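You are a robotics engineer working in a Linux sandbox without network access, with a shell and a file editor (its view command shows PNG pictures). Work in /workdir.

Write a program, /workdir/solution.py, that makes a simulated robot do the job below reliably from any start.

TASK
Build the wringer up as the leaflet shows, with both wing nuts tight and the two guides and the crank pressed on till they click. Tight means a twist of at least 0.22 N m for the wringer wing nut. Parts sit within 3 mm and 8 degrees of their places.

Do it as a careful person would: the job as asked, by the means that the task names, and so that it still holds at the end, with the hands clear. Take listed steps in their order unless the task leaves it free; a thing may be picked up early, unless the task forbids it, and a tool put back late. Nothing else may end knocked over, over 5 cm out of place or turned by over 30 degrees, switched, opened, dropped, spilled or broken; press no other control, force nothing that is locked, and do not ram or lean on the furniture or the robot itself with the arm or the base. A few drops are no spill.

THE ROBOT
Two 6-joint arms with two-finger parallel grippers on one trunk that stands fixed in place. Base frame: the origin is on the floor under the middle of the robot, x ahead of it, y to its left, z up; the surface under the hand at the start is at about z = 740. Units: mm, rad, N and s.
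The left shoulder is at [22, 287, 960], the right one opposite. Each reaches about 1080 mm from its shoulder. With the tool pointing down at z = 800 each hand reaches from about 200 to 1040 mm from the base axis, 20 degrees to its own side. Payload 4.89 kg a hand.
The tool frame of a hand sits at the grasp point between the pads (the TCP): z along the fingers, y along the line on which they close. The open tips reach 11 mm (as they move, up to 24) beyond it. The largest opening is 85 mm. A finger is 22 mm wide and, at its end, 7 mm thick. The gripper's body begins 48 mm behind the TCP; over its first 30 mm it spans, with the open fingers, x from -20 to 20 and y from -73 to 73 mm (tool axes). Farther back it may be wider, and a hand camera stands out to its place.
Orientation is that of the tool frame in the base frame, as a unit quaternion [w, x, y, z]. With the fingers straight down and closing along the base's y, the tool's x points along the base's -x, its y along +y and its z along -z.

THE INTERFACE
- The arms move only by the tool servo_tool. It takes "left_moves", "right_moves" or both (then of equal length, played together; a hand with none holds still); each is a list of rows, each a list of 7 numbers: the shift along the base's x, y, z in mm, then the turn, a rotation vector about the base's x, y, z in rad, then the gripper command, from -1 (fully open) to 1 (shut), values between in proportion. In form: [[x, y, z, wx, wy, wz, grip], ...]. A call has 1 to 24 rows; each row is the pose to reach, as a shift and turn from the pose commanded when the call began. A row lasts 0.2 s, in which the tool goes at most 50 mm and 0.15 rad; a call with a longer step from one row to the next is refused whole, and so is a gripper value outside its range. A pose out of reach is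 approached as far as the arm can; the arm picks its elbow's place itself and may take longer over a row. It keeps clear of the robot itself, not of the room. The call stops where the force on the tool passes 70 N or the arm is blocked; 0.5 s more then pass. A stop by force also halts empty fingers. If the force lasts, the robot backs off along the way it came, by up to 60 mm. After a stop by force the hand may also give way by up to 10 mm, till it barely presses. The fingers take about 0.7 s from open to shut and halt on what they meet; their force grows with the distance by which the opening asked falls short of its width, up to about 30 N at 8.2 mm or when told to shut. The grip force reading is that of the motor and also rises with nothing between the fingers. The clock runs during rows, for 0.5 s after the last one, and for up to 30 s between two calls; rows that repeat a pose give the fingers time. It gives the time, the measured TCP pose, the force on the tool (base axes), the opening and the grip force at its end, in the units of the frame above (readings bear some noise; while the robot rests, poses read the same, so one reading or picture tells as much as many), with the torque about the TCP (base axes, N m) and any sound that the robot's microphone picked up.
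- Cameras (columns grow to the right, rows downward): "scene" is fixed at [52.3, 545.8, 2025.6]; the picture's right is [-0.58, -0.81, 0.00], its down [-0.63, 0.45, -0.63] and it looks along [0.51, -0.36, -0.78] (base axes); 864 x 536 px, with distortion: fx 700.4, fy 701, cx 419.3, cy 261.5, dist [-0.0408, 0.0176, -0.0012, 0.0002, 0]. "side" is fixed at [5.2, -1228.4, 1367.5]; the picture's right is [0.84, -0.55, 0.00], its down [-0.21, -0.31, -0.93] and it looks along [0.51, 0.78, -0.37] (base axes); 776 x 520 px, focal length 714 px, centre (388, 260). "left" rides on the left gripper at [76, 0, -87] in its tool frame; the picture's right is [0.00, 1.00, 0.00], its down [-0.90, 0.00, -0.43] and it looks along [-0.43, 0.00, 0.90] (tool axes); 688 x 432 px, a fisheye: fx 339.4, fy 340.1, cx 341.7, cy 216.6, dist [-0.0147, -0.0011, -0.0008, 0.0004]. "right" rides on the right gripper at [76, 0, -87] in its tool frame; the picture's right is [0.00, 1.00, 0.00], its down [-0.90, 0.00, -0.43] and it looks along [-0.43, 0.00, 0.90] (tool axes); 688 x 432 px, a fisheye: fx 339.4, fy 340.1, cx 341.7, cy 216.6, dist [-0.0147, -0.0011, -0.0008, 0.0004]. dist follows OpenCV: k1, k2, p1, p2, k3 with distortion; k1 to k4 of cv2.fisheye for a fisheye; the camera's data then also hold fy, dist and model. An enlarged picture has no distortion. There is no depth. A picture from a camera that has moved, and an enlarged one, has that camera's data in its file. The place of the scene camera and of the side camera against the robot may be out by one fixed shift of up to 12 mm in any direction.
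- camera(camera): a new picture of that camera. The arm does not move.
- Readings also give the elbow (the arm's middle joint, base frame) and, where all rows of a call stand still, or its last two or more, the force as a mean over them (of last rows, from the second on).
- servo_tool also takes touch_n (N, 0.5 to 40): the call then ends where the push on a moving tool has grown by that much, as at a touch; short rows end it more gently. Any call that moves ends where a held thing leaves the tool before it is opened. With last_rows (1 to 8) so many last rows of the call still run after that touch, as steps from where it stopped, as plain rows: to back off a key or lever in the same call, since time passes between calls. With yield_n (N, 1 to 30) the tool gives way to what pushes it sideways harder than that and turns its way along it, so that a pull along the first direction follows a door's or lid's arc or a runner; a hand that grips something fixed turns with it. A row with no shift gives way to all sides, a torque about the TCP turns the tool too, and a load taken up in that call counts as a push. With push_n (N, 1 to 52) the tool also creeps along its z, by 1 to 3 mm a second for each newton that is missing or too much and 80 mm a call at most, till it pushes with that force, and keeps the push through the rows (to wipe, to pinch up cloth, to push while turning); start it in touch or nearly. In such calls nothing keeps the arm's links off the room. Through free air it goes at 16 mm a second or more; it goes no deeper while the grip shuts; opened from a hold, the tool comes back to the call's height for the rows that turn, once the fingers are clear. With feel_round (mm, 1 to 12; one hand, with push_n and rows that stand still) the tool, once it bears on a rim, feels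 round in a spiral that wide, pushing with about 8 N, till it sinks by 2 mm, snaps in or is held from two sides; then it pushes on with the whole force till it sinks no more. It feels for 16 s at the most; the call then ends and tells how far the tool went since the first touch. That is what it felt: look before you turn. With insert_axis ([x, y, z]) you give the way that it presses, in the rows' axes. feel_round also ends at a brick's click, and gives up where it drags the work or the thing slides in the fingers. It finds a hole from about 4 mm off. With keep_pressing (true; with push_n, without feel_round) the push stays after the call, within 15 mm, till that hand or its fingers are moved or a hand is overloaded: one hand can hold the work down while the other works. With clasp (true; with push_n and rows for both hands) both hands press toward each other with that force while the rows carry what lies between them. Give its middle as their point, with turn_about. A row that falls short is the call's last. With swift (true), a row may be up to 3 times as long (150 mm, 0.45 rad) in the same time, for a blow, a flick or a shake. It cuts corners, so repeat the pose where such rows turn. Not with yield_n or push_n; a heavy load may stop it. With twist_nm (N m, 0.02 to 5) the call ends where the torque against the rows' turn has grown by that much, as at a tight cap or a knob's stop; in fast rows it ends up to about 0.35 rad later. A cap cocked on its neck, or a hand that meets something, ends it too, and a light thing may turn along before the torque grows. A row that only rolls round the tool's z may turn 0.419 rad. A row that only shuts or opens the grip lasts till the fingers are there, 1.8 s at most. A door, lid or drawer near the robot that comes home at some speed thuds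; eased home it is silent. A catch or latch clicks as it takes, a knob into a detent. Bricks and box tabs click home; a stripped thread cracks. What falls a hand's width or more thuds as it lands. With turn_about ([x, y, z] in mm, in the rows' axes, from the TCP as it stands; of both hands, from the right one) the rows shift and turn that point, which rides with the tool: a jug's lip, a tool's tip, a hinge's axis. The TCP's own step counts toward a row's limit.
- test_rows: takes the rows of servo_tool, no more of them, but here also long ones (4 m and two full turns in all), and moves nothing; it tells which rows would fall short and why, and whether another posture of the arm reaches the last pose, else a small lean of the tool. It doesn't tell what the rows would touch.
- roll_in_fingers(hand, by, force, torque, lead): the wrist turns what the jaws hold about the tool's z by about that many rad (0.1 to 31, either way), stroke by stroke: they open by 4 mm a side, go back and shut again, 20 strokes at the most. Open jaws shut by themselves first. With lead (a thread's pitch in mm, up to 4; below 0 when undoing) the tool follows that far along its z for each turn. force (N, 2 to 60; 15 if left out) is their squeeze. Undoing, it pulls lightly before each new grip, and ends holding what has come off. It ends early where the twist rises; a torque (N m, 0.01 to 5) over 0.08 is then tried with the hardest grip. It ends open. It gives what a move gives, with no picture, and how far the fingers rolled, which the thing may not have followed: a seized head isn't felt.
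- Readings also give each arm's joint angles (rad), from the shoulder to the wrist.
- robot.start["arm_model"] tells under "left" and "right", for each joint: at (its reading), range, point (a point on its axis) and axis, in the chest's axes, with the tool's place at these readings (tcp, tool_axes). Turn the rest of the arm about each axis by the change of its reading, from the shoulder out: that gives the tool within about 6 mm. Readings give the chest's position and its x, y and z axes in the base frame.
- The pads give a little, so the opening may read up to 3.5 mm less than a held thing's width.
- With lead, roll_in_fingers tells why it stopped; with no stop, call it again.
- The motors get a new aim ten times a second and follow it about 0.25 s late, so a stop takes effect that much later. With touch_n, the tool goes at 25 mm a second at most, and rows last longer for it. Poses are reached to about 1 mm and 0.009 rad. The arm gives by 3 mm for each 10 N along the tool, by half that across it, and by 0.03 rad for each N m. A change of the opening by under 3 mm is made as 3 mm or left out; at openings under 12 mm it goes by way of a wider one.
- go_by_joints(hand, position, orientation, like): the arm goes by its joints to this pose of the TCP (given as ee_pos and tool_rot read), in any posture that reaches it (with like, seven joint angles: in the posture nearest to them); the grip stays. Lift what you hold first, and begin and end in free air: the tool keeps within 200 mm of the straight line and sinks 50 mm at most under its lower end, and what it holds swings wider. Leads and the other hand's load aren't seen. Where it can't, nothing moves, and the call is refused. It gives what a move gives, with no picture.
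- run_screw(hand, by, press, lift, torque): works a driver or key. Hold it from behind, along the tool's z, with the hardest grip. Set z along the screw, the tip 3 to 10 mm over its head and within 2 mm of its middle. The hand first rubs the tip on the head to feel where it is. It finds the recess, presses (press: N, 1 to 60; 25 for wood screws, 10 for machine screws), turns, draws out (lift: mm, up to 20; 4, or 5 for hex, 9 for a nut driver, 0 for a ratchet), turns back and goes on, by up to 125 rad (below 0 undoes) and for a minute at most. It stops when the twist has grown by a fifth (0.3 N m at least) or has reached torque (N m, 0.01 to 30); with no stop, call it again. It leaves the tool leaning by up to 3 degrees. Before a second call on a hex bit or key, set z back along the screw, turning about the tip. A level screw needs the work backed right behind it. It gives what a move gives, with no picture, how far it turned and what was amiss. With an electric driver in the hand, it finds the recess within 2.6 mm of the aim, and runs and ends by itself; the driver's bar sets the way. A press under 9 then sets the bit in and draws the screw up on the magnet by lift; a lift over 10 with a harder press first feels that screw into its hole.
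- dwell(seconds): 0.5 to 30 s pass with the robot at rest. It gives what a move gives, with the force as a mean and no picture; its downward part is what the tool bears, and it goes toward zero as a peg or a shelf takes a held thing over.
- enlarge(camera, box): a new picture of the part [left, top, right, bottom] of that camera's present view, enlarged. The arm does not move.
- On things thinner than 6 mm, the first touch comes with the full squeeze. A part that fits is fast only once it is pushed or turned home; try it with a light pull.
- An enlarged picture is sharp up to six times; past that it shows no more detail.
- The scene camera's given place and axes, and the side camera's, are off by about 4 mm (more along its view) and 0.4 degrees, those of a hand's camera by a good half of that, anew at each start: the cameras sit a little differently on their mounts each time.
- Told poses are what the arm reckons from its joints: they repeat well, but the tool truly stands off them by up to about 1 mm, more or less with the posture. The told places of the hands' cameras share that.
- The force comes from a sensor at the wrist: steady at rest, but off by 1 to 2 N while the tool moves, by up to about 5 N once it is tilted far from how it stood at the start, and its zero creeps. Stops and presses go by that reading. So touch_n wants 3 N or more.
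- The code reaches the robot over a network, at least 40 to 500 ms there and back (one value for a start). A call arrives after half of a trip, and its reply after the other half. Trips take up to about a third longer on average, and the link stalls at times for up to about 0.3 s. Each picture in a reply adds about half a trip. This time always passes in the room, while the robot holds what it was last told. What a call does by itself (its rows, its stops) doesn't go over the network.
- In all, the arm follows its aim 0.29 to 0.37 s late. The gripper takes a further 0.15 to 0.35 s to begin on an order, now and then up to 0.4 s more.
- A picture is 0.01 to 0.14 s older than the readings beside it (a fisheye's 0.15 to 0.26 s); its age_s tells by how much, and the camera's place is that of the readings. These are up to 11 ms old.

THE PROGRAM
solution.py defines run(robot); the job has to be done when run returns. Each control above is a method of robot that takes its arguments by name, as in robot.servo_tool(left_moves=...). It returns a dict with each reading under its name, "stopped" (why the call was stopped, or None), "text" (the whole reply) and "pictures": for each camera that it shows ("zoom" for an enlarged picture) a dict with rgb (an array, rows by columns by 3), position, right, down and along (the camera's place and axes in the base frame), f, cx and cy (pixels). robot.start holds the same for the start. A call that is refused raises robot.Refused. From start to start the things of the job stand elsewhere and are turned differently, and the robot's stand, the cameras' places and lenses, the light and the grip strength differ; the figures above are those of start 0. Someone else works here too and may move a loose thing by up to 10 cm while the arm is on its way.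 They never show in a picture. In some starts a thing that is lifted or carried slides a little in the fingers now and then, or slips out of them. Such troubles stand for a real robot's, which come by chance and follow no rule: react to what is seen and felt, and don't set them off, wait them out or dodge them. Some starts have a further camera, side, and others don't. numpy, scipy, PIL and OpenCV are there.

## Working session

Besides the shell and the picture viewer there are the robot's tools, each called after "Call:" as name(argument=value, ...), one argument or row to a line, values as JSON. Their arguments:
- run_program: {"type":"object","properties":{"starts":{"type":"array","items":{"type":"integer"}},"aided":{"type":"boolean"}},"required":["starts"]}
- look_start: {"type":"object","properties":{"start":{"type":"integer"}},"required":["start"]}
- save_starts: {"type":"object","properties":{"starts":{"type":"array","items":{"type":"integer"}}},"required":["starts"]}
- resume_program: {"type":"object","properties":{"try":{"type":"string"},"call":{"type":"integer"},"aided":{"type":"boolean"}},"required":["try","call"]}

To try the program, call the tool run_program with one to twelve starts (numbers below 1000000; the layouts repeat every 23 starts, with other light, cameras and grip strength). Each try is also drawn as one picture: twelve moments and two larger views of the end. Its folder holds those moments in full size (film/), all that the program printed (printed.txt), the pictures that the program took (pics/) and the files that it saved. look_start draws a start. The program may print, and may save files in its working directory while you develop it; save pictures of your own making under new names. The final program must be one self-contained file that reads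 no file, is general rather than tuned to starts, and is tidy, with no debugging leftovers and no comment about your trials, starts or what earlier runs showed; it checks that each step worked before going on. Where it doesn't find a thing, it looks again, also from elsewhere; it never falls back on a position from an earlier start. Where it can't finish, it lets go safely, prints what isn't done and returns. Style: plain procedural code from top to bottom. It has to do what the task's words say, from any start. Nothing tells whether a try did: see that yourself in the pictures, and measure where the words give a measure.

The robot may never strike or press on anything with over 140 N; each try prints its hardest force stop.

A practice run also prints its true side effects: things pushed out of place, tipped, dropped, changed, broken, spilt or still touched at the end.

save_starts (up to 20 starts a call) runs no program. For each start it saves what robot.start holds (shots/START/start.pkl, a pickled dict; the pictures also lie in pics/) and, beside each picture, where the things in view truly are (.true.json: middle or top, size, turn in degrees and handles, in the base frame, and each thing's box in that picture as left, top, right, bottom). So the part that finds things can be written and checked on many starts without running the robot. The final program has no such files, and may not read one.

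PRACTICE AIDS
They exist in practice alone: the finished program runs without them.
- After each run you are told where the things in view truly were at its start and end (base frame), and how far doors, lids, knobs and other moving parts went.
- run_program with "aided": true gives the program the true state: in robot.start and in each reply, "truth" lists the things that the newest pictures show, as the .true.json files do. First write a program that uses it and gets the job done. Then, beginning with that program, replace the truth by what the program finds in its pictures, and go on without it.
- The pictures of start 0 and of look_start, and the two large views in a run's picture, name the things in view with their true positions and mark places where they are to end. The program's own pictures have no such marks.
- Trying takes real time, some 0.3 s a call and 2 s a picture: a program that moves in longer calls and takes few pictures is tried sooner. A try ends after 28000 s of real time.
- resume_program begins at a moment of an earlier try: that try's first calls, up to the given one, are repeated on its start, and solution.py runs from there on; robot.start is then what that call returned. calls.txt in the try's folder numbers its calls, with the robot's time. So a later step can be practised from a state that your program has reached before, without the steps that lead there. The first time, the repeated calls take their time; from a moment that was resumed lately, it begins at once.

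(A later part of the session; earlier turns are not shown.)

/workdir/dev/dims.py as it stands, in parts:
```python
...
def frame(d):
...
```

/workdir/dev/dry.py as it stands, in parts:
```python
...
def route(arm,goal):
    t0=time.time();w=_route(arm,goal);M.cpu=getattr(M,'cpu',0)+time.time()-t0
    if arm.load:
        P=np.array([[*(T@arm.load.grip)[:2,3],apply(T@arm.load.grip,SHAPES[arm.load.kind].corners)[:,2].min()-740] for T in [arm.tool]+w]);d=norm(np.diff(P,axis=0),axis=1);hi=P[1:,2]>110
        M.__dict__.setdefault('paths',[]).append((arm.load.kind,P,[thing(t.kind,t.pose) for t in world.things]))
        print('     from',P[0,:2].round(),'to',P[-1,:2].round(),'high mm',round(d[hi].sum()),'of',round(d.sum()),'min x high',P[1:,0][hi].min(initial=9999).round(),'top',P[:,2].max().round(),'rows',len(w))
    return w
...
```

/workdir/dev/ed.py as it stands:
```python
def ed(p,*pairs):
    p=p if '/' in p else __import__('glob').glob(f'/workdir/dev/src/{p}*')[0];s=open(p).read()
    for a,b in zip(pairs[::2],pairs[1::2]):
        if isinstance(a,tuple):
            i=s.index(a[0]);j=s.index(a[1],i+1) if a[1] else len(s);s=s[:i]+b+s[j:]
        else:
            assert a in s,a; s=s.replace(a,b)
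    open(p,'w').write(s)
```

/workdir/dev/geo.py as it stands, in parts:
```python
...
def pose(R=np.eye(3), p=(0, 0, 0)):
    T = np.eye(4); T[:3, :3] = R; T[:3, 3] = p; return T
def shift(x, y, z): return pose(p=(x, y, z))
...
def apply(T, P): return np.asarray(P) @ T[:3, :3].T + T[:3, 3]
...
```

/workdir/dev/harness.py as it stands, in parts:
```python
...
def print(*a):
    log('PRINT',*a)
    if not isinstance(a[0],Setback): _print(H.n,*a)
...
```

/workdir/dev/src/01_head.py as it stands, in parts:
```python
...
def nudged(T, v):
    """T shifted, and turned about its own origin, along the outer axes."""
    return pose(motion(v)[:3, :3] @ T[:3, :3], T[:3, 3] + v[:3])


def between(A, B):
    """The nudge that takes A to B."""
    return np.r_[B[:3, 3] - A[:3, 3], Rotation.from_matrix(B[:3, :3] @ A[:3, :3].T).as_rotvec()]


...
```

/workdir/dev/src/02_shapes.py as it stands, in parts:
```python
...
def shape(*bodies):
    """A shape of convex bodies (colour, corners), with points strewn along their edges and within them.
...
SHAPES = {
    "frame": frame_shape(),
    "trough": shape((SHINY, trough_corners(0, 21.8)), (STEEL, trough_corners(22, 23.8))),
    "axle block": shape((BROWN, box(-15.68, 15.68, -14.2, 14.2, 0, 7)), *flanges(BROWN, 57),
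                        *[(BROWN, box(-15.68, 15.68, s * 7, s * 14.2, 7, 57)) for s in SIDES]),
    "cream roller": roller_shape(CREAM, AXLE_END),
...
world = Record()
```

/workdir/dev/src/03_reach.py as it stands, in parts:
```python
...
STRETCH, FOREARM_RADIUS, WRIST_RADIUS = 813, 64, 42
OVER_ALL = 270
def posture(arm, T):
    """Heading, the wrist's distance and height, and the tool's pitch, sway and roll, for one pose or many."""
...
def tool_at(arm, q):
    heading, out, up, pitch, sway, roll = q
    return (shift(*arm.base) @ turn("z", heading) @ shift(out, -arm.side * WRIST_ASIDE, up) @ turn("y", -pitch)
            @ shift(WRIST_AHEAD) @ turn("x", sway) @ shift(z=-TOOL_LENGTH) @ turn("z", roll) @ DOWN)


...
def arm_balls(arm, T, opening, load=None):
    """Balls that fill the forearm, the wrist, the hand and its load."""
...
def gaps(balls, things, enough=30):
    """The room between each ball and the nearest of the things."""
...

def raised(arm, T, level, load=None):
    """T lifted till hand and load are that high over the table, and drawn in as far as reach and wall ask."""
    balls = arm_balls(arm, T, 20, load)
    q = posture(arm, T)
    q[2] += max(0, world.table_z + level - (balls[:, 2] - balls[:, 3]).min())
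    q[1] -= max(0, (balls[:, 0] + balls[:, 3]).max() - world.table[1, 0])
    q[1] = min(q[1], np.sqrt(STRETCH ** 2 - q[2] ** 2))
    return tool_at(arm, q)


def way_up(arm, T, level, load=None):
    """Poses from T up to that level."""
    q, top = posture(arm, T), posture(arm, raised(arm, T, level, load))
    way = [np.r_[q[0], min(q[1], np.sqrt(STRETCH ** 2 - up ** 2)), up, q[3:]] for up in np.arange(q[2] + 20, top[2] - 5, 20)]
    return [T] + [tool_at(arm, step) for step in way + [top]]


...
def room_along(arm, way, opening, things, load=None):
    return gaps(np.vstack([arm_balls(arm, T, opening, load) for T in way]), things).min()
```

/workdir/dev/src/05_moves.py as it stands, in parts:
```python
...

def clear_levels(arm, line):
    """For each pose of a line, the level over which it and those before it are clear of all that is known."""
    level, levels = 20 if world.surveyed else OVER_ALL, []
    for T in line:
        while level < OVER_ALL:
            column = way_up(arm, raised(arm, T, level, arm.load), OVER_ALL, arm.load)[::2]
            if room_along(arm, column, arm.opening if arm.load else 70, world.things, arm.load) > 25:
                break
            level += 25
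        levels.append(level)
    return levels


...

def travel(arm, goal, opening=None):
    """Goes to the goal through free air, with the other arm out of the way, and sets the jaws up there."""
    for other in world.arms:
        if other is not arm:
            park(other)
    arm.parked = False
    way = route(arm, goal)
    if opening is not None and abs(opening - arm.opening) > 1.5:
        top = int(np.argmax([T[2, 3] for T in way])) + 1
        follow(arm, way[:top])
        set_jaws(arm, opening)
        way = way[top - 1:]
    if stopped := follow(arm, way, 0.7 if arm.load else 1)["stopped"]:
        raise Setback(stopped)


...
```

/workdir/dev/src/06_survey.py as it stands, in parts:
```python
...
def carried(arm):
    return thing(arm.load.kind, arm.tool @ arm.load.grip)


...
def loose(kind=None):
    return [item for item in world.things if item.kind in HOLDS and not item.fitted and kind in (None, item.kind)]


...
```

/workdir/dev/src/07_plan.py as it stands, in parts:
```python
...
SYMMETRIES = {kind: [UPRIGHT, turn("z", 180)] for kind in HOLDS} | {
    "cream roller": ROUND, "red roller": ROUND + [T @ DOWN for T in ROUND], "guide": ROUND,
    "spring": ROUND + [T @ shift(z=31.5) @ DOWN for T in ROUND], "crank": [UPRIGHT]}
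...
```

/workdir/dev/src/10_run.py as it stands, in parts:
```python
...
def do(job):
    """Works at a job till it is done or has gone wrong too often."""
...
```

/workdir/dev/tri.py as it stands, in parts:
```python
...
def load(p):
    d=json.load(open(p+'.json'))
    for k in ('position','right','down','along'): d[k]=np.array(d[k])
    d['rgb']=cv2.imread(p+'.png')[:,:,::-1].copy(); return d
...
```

View /workdir/pics/m1.png

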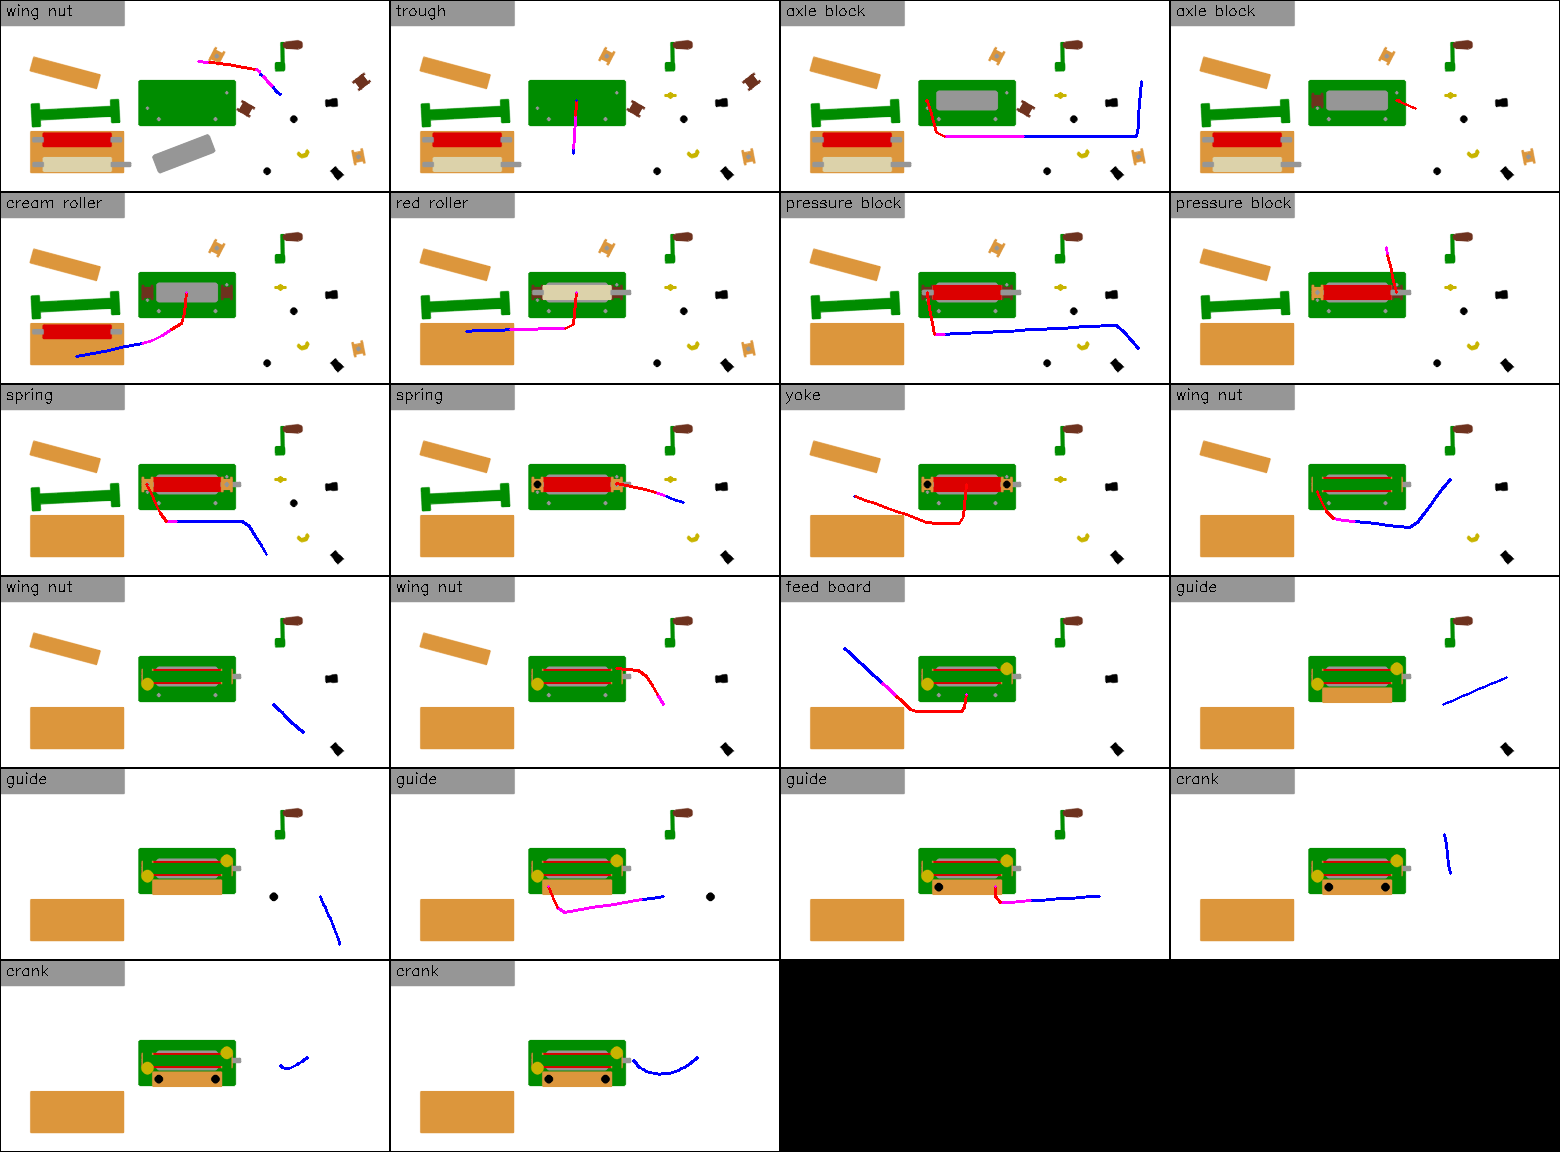

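```bash
cd /workdir/dev; mkdir -p ../bak/src_041 && cp src/*.py ../bak/src_041/; cat > hs.sh <<'E'
#!/bin/bash
# hs.sh: path length at height per kind over some layouts
for l in ${@:-0 3 6 9 12 15}; do echo $l; done | xargs -P2 -I{} sh -c 'python3 dry.py {} > /tmp/dry_{}.txt 2>&1'
for l in ${@:-0 3 6 9 12 15}; do cat /tmp/dry_$l.txt; done | python3 -c "
import sys,re,collections,numpy as np
D=collections.defaultdict(list)
for l in sys.stdin:
    m=re.match(r'.*pick (\D*) \S+ (\w+) .*high mm (\d+) (\d+) of (\d+) .* top (\S+) rows (\d+) room (\S+)',l)
    if m: D[m[1]].append([float(x) for x in m.groups()[2:]])
    elif 'calls' not in l and not l.startswith(('shove','rake')): print(l.strip()[:150])
for k,v in D.items(): v=np.array(v);print(f'{k:15s} n {len(v):3d} >110: {v[:,0].mean():4.0f} >190: {v[:,1].mean():4.0f} of {v[:,2].mean():4.0f} top {v[:,3].mean():4.0f} rows {v[:,4].mean():3.0f} room',np.sort(v[:,5])[:3])
v=np.vstack(list(D.values()));print('all',len(v),v[:,:3].sum(0).round()/1000)
"
E
chmod +x hs.sh; python3 - <<'E'
from ed import ed
ed('./dry.py',"round(d[hi].sum()),'of'","round(d[hi].sum()),round(d[(P[1:,2]+P[:-1,2])>380].sum()),'of'","'rows',len(w))","'rows',len(w),'room',round(room_along(arm,[nudged(A,between(A,B)*s) for A,B in zip(w[1:],w[2:]) for s in (0,.25,.5,.75)] or w,arm.opening,world.things,arm.load),1))")
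E
./hs.sh
```

```text
trough          n   6 >110:  402 >190:  204 of  577 top  245 rows  23 room [13.7 13.7 13.7]
axle block      n  12 >110:  376 >190:  218 of  685 top  270 rows  22 room [5.8 5.8 5.8]
cream roller    n   6 >110:  421 >190:  292 of  712 top  270 rows  22 room [6.1 6.1 6.1]
red roller      n   6 >110:  541 >190:  276 of  712 top  270 rows  22 room [6.1 6.1 6.1]
pressure block  n  12 >110:  356 >190:  235 of  671 top  270 rows  22 room [5.9 5.9 5.9]
spring          n  12 >110:  342 >190:  201 of  585 top  270 rows  16 room [10.5 10.5 10.5]
yoke            n   6 >110:  608 >190:  491 of  701 top  270 rows  26 room [10.6 16.7 16.7]
wing nut        n  24 >110:  242 >190:  122 of  445 top  190 rows  21 room [ 2.1  3.8 14.6]
feed board      n  10 >110:  397 >190:  245 of  621 top  195 rows  24 room [4.  4.4 4.4]
guide           n  27 >110:  203 >190:   93 of  403 top  138 rows  20 room [13.9 13.9 13.9]
crank           n  15 >110:    3 >190:    0 of  196 top   47 rows  21 room [10. 10. 10.]
all 136 [40.009 23.295 70.239]
```

```bash
cd /workdir/dev; ls ../bak; diff -q src ../bak/src_041; ls loc.py t23.py hs.sh
```

```text
src_037
src_041
hs.sh
loc.py
t23.py
```

```bash
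cd /workdir/dev; python3 - <<'E'
from ed import ed
ed('03',('def raised(','def way_up('),'''def level_of(arm, T, load=None):
    """How high hand and load are over the table."""
    balls = arm_balls(arm, T, 20, load)
    return (balls[:, 2] - balls[:, 3]).min() - world.table_z


def raised(arm, T, level, load=None):
    """T lifted till hand and load are at that level, and drawn in as far as reach and wall ask."""
    balls, q = arm_balls(arm, T, 20, load), posture(arm, T)
    q[2] += max(0, world.table_z + level - (balls[:, 2] - balls[:, 3]).min())
    q[1] -= max(0, (balls[:, 0] + balls[:, 3]).max() - world.table[1, 0])
    q[1] = min(q[1], np.sqrt(STRETCH ** 2 - q[2] ** 2))
    return tool_at(arm, q)


''')
ed('05',('def clear_levels(','def travel('),'''def clear_levels(arm, line, margins):
    """For each pose of a line, the level over which it and those before it are clear of all that is known.

    A load may hang a little lower than it was taken.
    """
    level, levels = 20 if world.surveyed else OVER_ALL, []
    opening, sag = (arm.opening, 8) if arm.load else (70, 0)
    for T, margin in zip(line, margins):
        while level < OVER_ALL:
            column = way_up(arm, raised(arm, T, level - sag, arm.load), OVER_ALL, arm.load)[::1 if arm.load else 2]
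            if room_along(arm, column, opening, world.things, arm.load) > margin:
                break
            level += 12.5
        levels.append(level)
    return levels


def fall_harm(spots, half_size):
    """How bad it is if a load of that size falls on these spots.

    It may leave the table, get out of reach in or behind the frame, or set another part rolling.
    """
    def near(things, reach):
        return 1 - gaps(np.c_[spots, np.tile((world.table_z + 8, 0), (len(spots), 1))], things, reach).clip(0) / reach

    edge = np.minimum(spots - world.table[0], world.table[1] - spots).min(1)
    x, y = (spots - world.frame.pose[:2, 3]).T
    on_frame = (1.3 + (x + half_size[0]) / 70).clip(0, 1) * (3.3 - (abs(y) - half_size[1]) / 60).clip(0, 1)
    rolling = [item for item in loose() if len(SYMMETRIES[item.kind]) > 2 and abs(item.pose[2, 2]) < 0.5]
    return (1 + 40 * np.exp(-edge / 45) + 12 * on_frame + (x - 100).clip(0) / 20
            + 2 * near(world.things, 50) + 10 * near(rolling, 90))


def lane(start, end, half_size):
    """The corners of the line over the table along which a load is best carried."""
    low, high = np.minimum(start, end) - 150, np.maximum(start, end) + 150
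    cells = np.moveaxis(np.mgrid[low[0]:high[0]:10, low[1]:high[1]:10], 0, -1)
    harm = fall_harm(cells.reshape(-1, 2), half_size).reshape(cells.shape[:2])
    spots = np.vstack([start, end, cells[1::3, 1::5].reshape(-1, 2)])
    passed = np.round((np.linspace(spots[:, None], spots, 20) - low) / 10).astype(int).clip(0, np.array(harm.shape) - 1)
    lengths = norm(spots[:, None] - spots, axis=2)
    legs = lengths * harm[passed[..., 0], passed[..., 1]].mean(0) + 40 * (lengths > 0)
    i, j = np.unravel_index((legs[0, :, None] + legs + legs[1]).argmin(), legs.shape)
    return spots[[0, i, j, 1]]


def carrying_line(arm, goal):
    """Poses deep under the lane to the goal, in which the hand turns evenly on the way, and the room that each needs.

    Near both ends the steps are short, so less room will do.
    """
    form = SHAPES[arm.load.kind]
    centre = arm.load.grip @ np.r_[form.middle, 1]
    corners = lane((arm.tool @ centre)[:2], (goal @ centre)[:2], np.ptp(apply(goal @ arm.load.grip, form.corners), axis=0) / 2)
    gone = np.cumsum(np.r_[0, norm(np.diff(corners, axis=0), axis=1) + 1e-3])
    a, b, line = posture(arm, arm.tool), posture(arm, goal), []
    length = np.hypot(gone[-1], 5 * norm(b[3:] - a[3:]))
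    steps = np.cumsum(np.minimum(9 * 1.4 ** np.arange(60), 32))
    steps = np.r_[0, steps[steps < length / 2]]
    for share in np.r_[steps / length, 0.5, 1 - steps[::-1] / length]:
        q, spot = a + (b - a) * share, [np.interp(share * gone[-1], gone, values) for values in corners.T]
        for _ in range(3):
            q[:2] = posture(arm, shift(*spot - (tool_at(arm, q) @ centre)[:2]) @ tool_at(arm, q))[:2]
        line.append(shift(z=-400) @ tool_at(arm, q))
    return line, np.minimum(3.5 + 0.3 * np.r_[steps, length / 2, steps[::-1]], 18)


def route(arm, goal):
    """A way to the goal that keeps clear of all that is known. A load is kept low, so that it can't fall far."""
    if arm.load:
        line, margins = carrying_line(arm, goal)
    else:
        a, b = posture(arm, arm.tool), posture(arm, goal)
        line = [tool_at(arm, q) for q in np.linspace(a, b, int(norm((b - a) / (2.5, 40, 50, 7, 7, 7))) + 2)]
        margins = [25] * len(line)
    levels = np.minimum(clear_levels(arm, line, margins), clear_levels(arm, line[::-1], margins)[::-1])
    if arm.load:
        levels[[0, -1]] = np.maximum(levels[[0, -1]], [level_of(arm, T, arm.load) for T in (arm.tool, goal)])
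    levels = maximum_filter1d(levels, 3)
    up, down = way_up(arm, arm.tool, levels[0], arm.load), way_up(arm, goal, levels[-1], arm.load)
    return up[1:-1] + [raised(arm, T, level, arm.load) for T, level in zip(line, levels)] + down[-2::-1]


''')
E
./hs.sh; tail -qn1 /tmp/dry_*.txt
```

```text
trough          n   6 >110:  368 >190:  134 of  544 top  235 rows  18 room [11.8 12.2 12.3]
axle block      n  12 >110:  303 >190:  177 of  673 top  253 rows  26 room [5.8 5.8 5.8]
cream roller    n   6 >110:  352 >190:  176 of  682 top  248 rows  25 room [6.1 6.1 6.1]
red roller      n   6 >110:  467 >190:  176 of  656 top  248 rows  24 room [6.1 6.1 6.1]
pressure block  n  12 >110:  315 >190:  187 of  643 top  253 rows  26 room [5.9 5.9 5.9]
spring          n  12 >110:  284 >190:  134 of  541 top  243 rows  20 room [10.4 10.5 10.5]
yoke            n   6 >110:  341 >190:  217 of  737 top  257 rows  27 room [11.9 14.6 14.6]
wing nut        n  24 >110:  200 >190:   79 of  409 top  168 rows  25 room [ 2.1 12.6 12.8]
feed board      n  10 >110:  240 >190:   37 of  548 top  145 rows  26 room [4.  6.6 6.7]
guide           n  27 >110:  117 >190:    0 of  320 top   87 rows  23 room [14.6 14.6 14.6]
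crank           n  15 >110:    0 >190:    0 of  172 top   35 rows  26 room [10.7 10.7 10.7]
all 136 [30.355 12.457 64.5  ]
359 calls 10.19573974609375
368 calls 10.478299379348755
337 calls 9.661613941192627
338 calls 9.664165019989014
311 calls 9.111664533615112
358 calls 10.261359930038452
```

```bash
cd /workdir/dev; cat > /tmp/pp.py <<'E'
import sys
sys.argv=['dry.py','3']
s=open('dry.py').read().replace("        print('     from'","        print();print((P-[850,world.frame.pose[1,3],0]).round().astype(int)[-16:].T) if arm.load.kind in('trough','yoke','axle block') else 0\n        print('     from'")
exec(s)
E
python3 /tmp/pp.py | grep -A3 "pick trough\|pick yoke\|pick axle" | cut -c1-130
```

```text
pick trough 0.5 True
[[-74 -68 -62 -56 -50 -43 -37 -31 -25 -19 -12  -8  -4  -2   0   0]
 [  5   4   4   3   3   3   2   2   2   1   1   0   0   0   0   0]
 [120 120 120 120 120 158 158 220 233 233 233 233 145  33  33  28]]
--
pick axle block 3.7 True
[[-110 -110 -110 -110 -110 -110 -110 -110  -92  -61  -38  -21   -9    0    0    0]
 [-150 -118  -86  -54  -22   10   42   74   92  101  108  113  116  119  119  119]
 [  32   32   32   32   32   32   32  145  245  257  257  257  245  245  233  214]]
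--
pick axle block 3.3 True
[[ -24  -23  -21  -19  -17  -15  -14  -12  -10   -8   -5   -3   -2   -1    0    0]
 [-173 -170 -166 -161 -156 -151 -148 -145 -140 -135 -130 -125 -123 -120 -119 -119]
 [ 220  232  232  232  232  232  232  245  257  257  257  257  257  245  220  214]]
--
pick yoke 1.8 True
[[-123 -126 -130 -134 -138 -141 -145 -143 -115  -86  -57  -35  -19   -8    0    0]
 [ 270  239  209  178  147  117   86   58   46   35   23   14    8    3    0    0]
 [  70   70   70   70   70   70   70   70  157  257  257  257  257  245  245  236]]
```

```bash
cd /workdir/dev; python3 - <<'E'
from ed import ed
ed('05',('def carrying_line(','def route('),'''def carrying_line(arm, goal):
    """Poses deep under the lane to the goal, and the room that each of them needs.

    The hand has finished turning before it arrives. Near both ends the steps are short, so less room will do.
    """
    form = SHAPES[arm.load.kind]
    centre = arm.load.grip @ np.r_[form.middle, 1]
    corners = lane((arm.tool @ centre)[:2], (goal @ centre)[:2], np.ptp(apply(goal @ arm.load.grip, form.corners), axis=0) / 2)
    gone = np.cumsum(np.r_[0, norm(np.diff(corners, axis=0), axis=1) + 1e-3])
    a, b, line = posture(arm, arm.tool), posture(arm, goal), []
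    run_in = min(80, gone[-1] / 2)
    turning = np.hypot(gone[-1] - run_in, 3 * norm(b[3:] - a[3:]))
    length = turning + run_in
    steps = np.cumsum(np.minimum(9 * 1.4 ** np.arange(60), 32))
    steps = np.r_[0, steps[steps < length / 2]]
    for step in np.r_[steps, length / 2, length - steps[::-1]]:
        q = a + (b - a) * min(1, step / turning)
        distance = np.interp(step, (0, turning, length), (0, gone[-1] - run_in, gone[-1]))
        spot = [np.interp(distance, gone, values) for values in corners.T]
        for _ in range(3):
            q[:2] = posture(arm, shift(*spot - (tool_at(arm, q) @ centre)[:2]) @ tool_at(arm, q))[:2]
        line.append(shift(z=-400) @ tool_at(arm, q))
    return line, np.minimum(3.5 + 0.22 * np.r_[steps, length / 2, steps[::-1]], 17)


''')
E
./hs.sh; python3 /tmp/pp.py | grep -A3 "pick trough\|pick yoke\|pick axle" | cut -c1-130
```

```text
trough          n   6 >110:  328 >190:  126 of  514 top  220 rows  16 room [12.3 12.3 12.3]
axle block      n  12 >110:  304 >190:  176 of  669 top  252 rows  24 room [5.8 5.8 5.8]
cream roller    n   6 >110:  334 >190:  146 of  657 top  236 rows  25 room [6.1 6.1 6.1]
red roller      n   6 >110:  448 >190:  144 of  636 top  236 rows  24 room [6.1 6.1 6.1]
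pressure block  n  12 >110:  321 >190:  188 of  636 top  250 rows  24 room [5.9 5.9 5.9]
spring          n  12 >110:  267 >190:  127 of  528 top  232 rows  20 room [10.4 10.5 10.5]
yoke            n   6 >110:  367 >190:  224 of  722 top  257 rows  26 room [11.8 14.6 14.6]
wing nut        n  24 >110:  204 >190:   77 of  406 top  169 rows  21 room [ 2.1 12.6 12.8]
feed board      n  10 >110:  253 >190:   32 of  544 top  143 rows  23 room [6.7 6.7 6.7]
guide           n  27 >110:  112 >190:    0 of  318 top   86 rows  20 room [14.6 14.6 14.6]
crank           n  15 >110:    0 >190:    0 of  160 top   20 rows  19 room [10.7 10.7 10.7]
all 136 [30.015 11.888 63.334]
pick trough 0.5 True
[[-129 -124 -118 -113 -108 -103  -98  -93  -88  -82  -64  -39  -22   -9    0    0]
 [   8    8    7    7    7    6    6    6    5    5    4    2    1    1    0    0]
 [  45   45  145  158  157  158  158  158  158  158  158  158  145  145   33   28]]
--
pick axle block 3.7 True
[[-110 -110 -110 -110 -110 -110 -110 -110  -92  -61  -38  -21   -9    0    0    0]
 [-150 -118  -86  -54  -22   10   42   74   92  101  108  113  116  119  119  119]
 [  32   32   32   32   32   32   32  145  245  258  258  258  245  245  233  214]]
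--
pick axle block 3.3 True
[[ -25  -25  -25  -24  -23  -22  -20  -19  -17  -15  -13   -9   -4    0    0    0]
 [-176 -176 -175 -173 -171 -168 -164 -160 -157 -152 -149 -139 -127 -119 -119 -119]
 [  20   20   57   70  232  232  232  232  232  232  245  245  245  245  234  214]]
--
pick yoke 1.8 True
[[-123 -127 -131 -134 -137 -141 -144 -147 -118  -89  -59  -36  -20   -8    0    0]
 [ 268  237  206  175  148  121   90   60   48   36   24   15    8    3    0    0]
 [  70   70   70   70   70   70   70  120  157  245  257  257  257  245  245  236]]
```

```bash
cd /workdir; ls; ls dev dev/src; wc -l dev/src/*
```

```text
bak
dev
mont.py
pics
runs
shots
solution.py
start0
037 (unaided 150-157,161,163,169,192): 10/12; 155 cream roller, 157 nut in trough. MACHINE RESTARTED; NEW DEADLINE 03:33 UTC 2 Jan
12:35 runs/033+ emptied by the restart; ev.sh/seg.sh/odd.sh/e17.py recreated. batch 038 = aided: 155,157 plain; roller drops on others
13:10 batch 039 = PLAIN final (src_037), unaided: 20,21,22,162,164-168,170-172
039 (PLAIN final, unaided): 10/12; 20: guide on floor (no slip message), 162: crank 'not home yet' x27 after a slip. All 23 layouts now seen. Valid fallback = bak/src_037
dev/pp.py RUN_START 'calls' cols w = montage of a plain run's pictures
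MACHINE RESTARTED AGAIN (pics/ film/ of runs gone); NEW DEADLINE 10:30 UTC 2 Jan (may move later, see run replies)
039_20: slipped nut landed where a lying guide was; guide then on the floor. 039_162: crank slipped before its seat, stayed STANDING ON ITS HANDLE (unknown rest); in_seat false positive; press met nothing 27x
PLAN 15:00: (1) risk-aware carrying route (not over frame / lying guides / near edge); (2) generic any-pose recognition + rescue; (3) press that meets nothing = part absent
src: lane()/carrying_line()/fall_harm() added to 05_moves (FRAME_HARM const temporary); DRAW=1 python3 dry.py N draws carry paths to pics/m1.png
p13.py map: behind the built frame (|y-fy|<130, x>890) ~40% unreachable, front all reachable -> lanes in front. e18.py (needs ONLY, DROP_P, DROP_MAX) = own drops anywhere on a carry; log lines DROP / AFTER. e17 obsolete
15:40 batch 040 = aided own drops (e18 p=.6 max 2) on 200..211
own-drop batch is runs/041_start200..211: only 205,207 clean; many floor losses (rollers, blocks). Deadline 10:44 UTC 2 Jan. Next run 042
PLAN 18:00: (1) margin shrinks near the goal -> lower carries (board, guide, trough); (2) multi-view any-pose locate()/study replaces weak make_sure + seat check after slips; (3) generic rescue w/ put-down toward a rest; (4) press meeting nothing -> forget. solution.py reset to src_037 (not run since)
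dev:
_p.py
c1.py
c2.py
c3.py
c4.py
c5.py
cal.pkl
cal2.pkl
col.pkl
d2.py
dims.py
drops.py
dry.py
e1.py
e10.py
e11.py
e12.py
e13.py
e14.py
e15.py
e16.py
e17.py
e18.py
e2.py
e3.py
e4.py
e5.py
e6.py
e7.py
e8.py
e9.py
ed.py
ev.sh
f1.py
f2.py
f3.py
f4.py
fitdims.py
geo.py
harness.py
hs.sh
k1.py
lay.py
lay2.py
lg.sh
lib0.py
loc.py
mk.py
mk.sh
mkstate.py
odd.sh
p1.py
p10.py
p11.py
p12.py
p13.py
p2.py
p3.py
p4.py
p5.py
p6.py
p7.py
p8.py
p9.py
pp.py
seg.sh
slides.py
src
t1.py
t10.py
t11.py
t12.py
t13.py
t14.py
t15.py
t16.py
t17.py
t18.py
t19.py
t2.py
t20.py
t21.py
t22.py
t23.py
t3.py
t4.py
t5.py
t6.py
t7.py
t8.py
t9.py
tl.py
tri.py
tries.py

dev/src:
01_head.py
02_shapes.py
03_reach.py
04_vision.py
05_moves.py
06_survey.py
07_plan.py
08_handle.py
09_fit.py
10_run.py
    73 dev/src/01_head.py
   185 dev/src/02_shapes.py
   144 dev/src/03_reach.py
   344 dev/src/04_vision.py
   183 dev/src/05_moves.py
   238 dev/src/06_survey.py
   439 dev/src/07_plan.py
   156 dev/src/08_handle.py
   186 dev/src/09_fit.py
   154 dev/src/10_run.py
  2102 total
```

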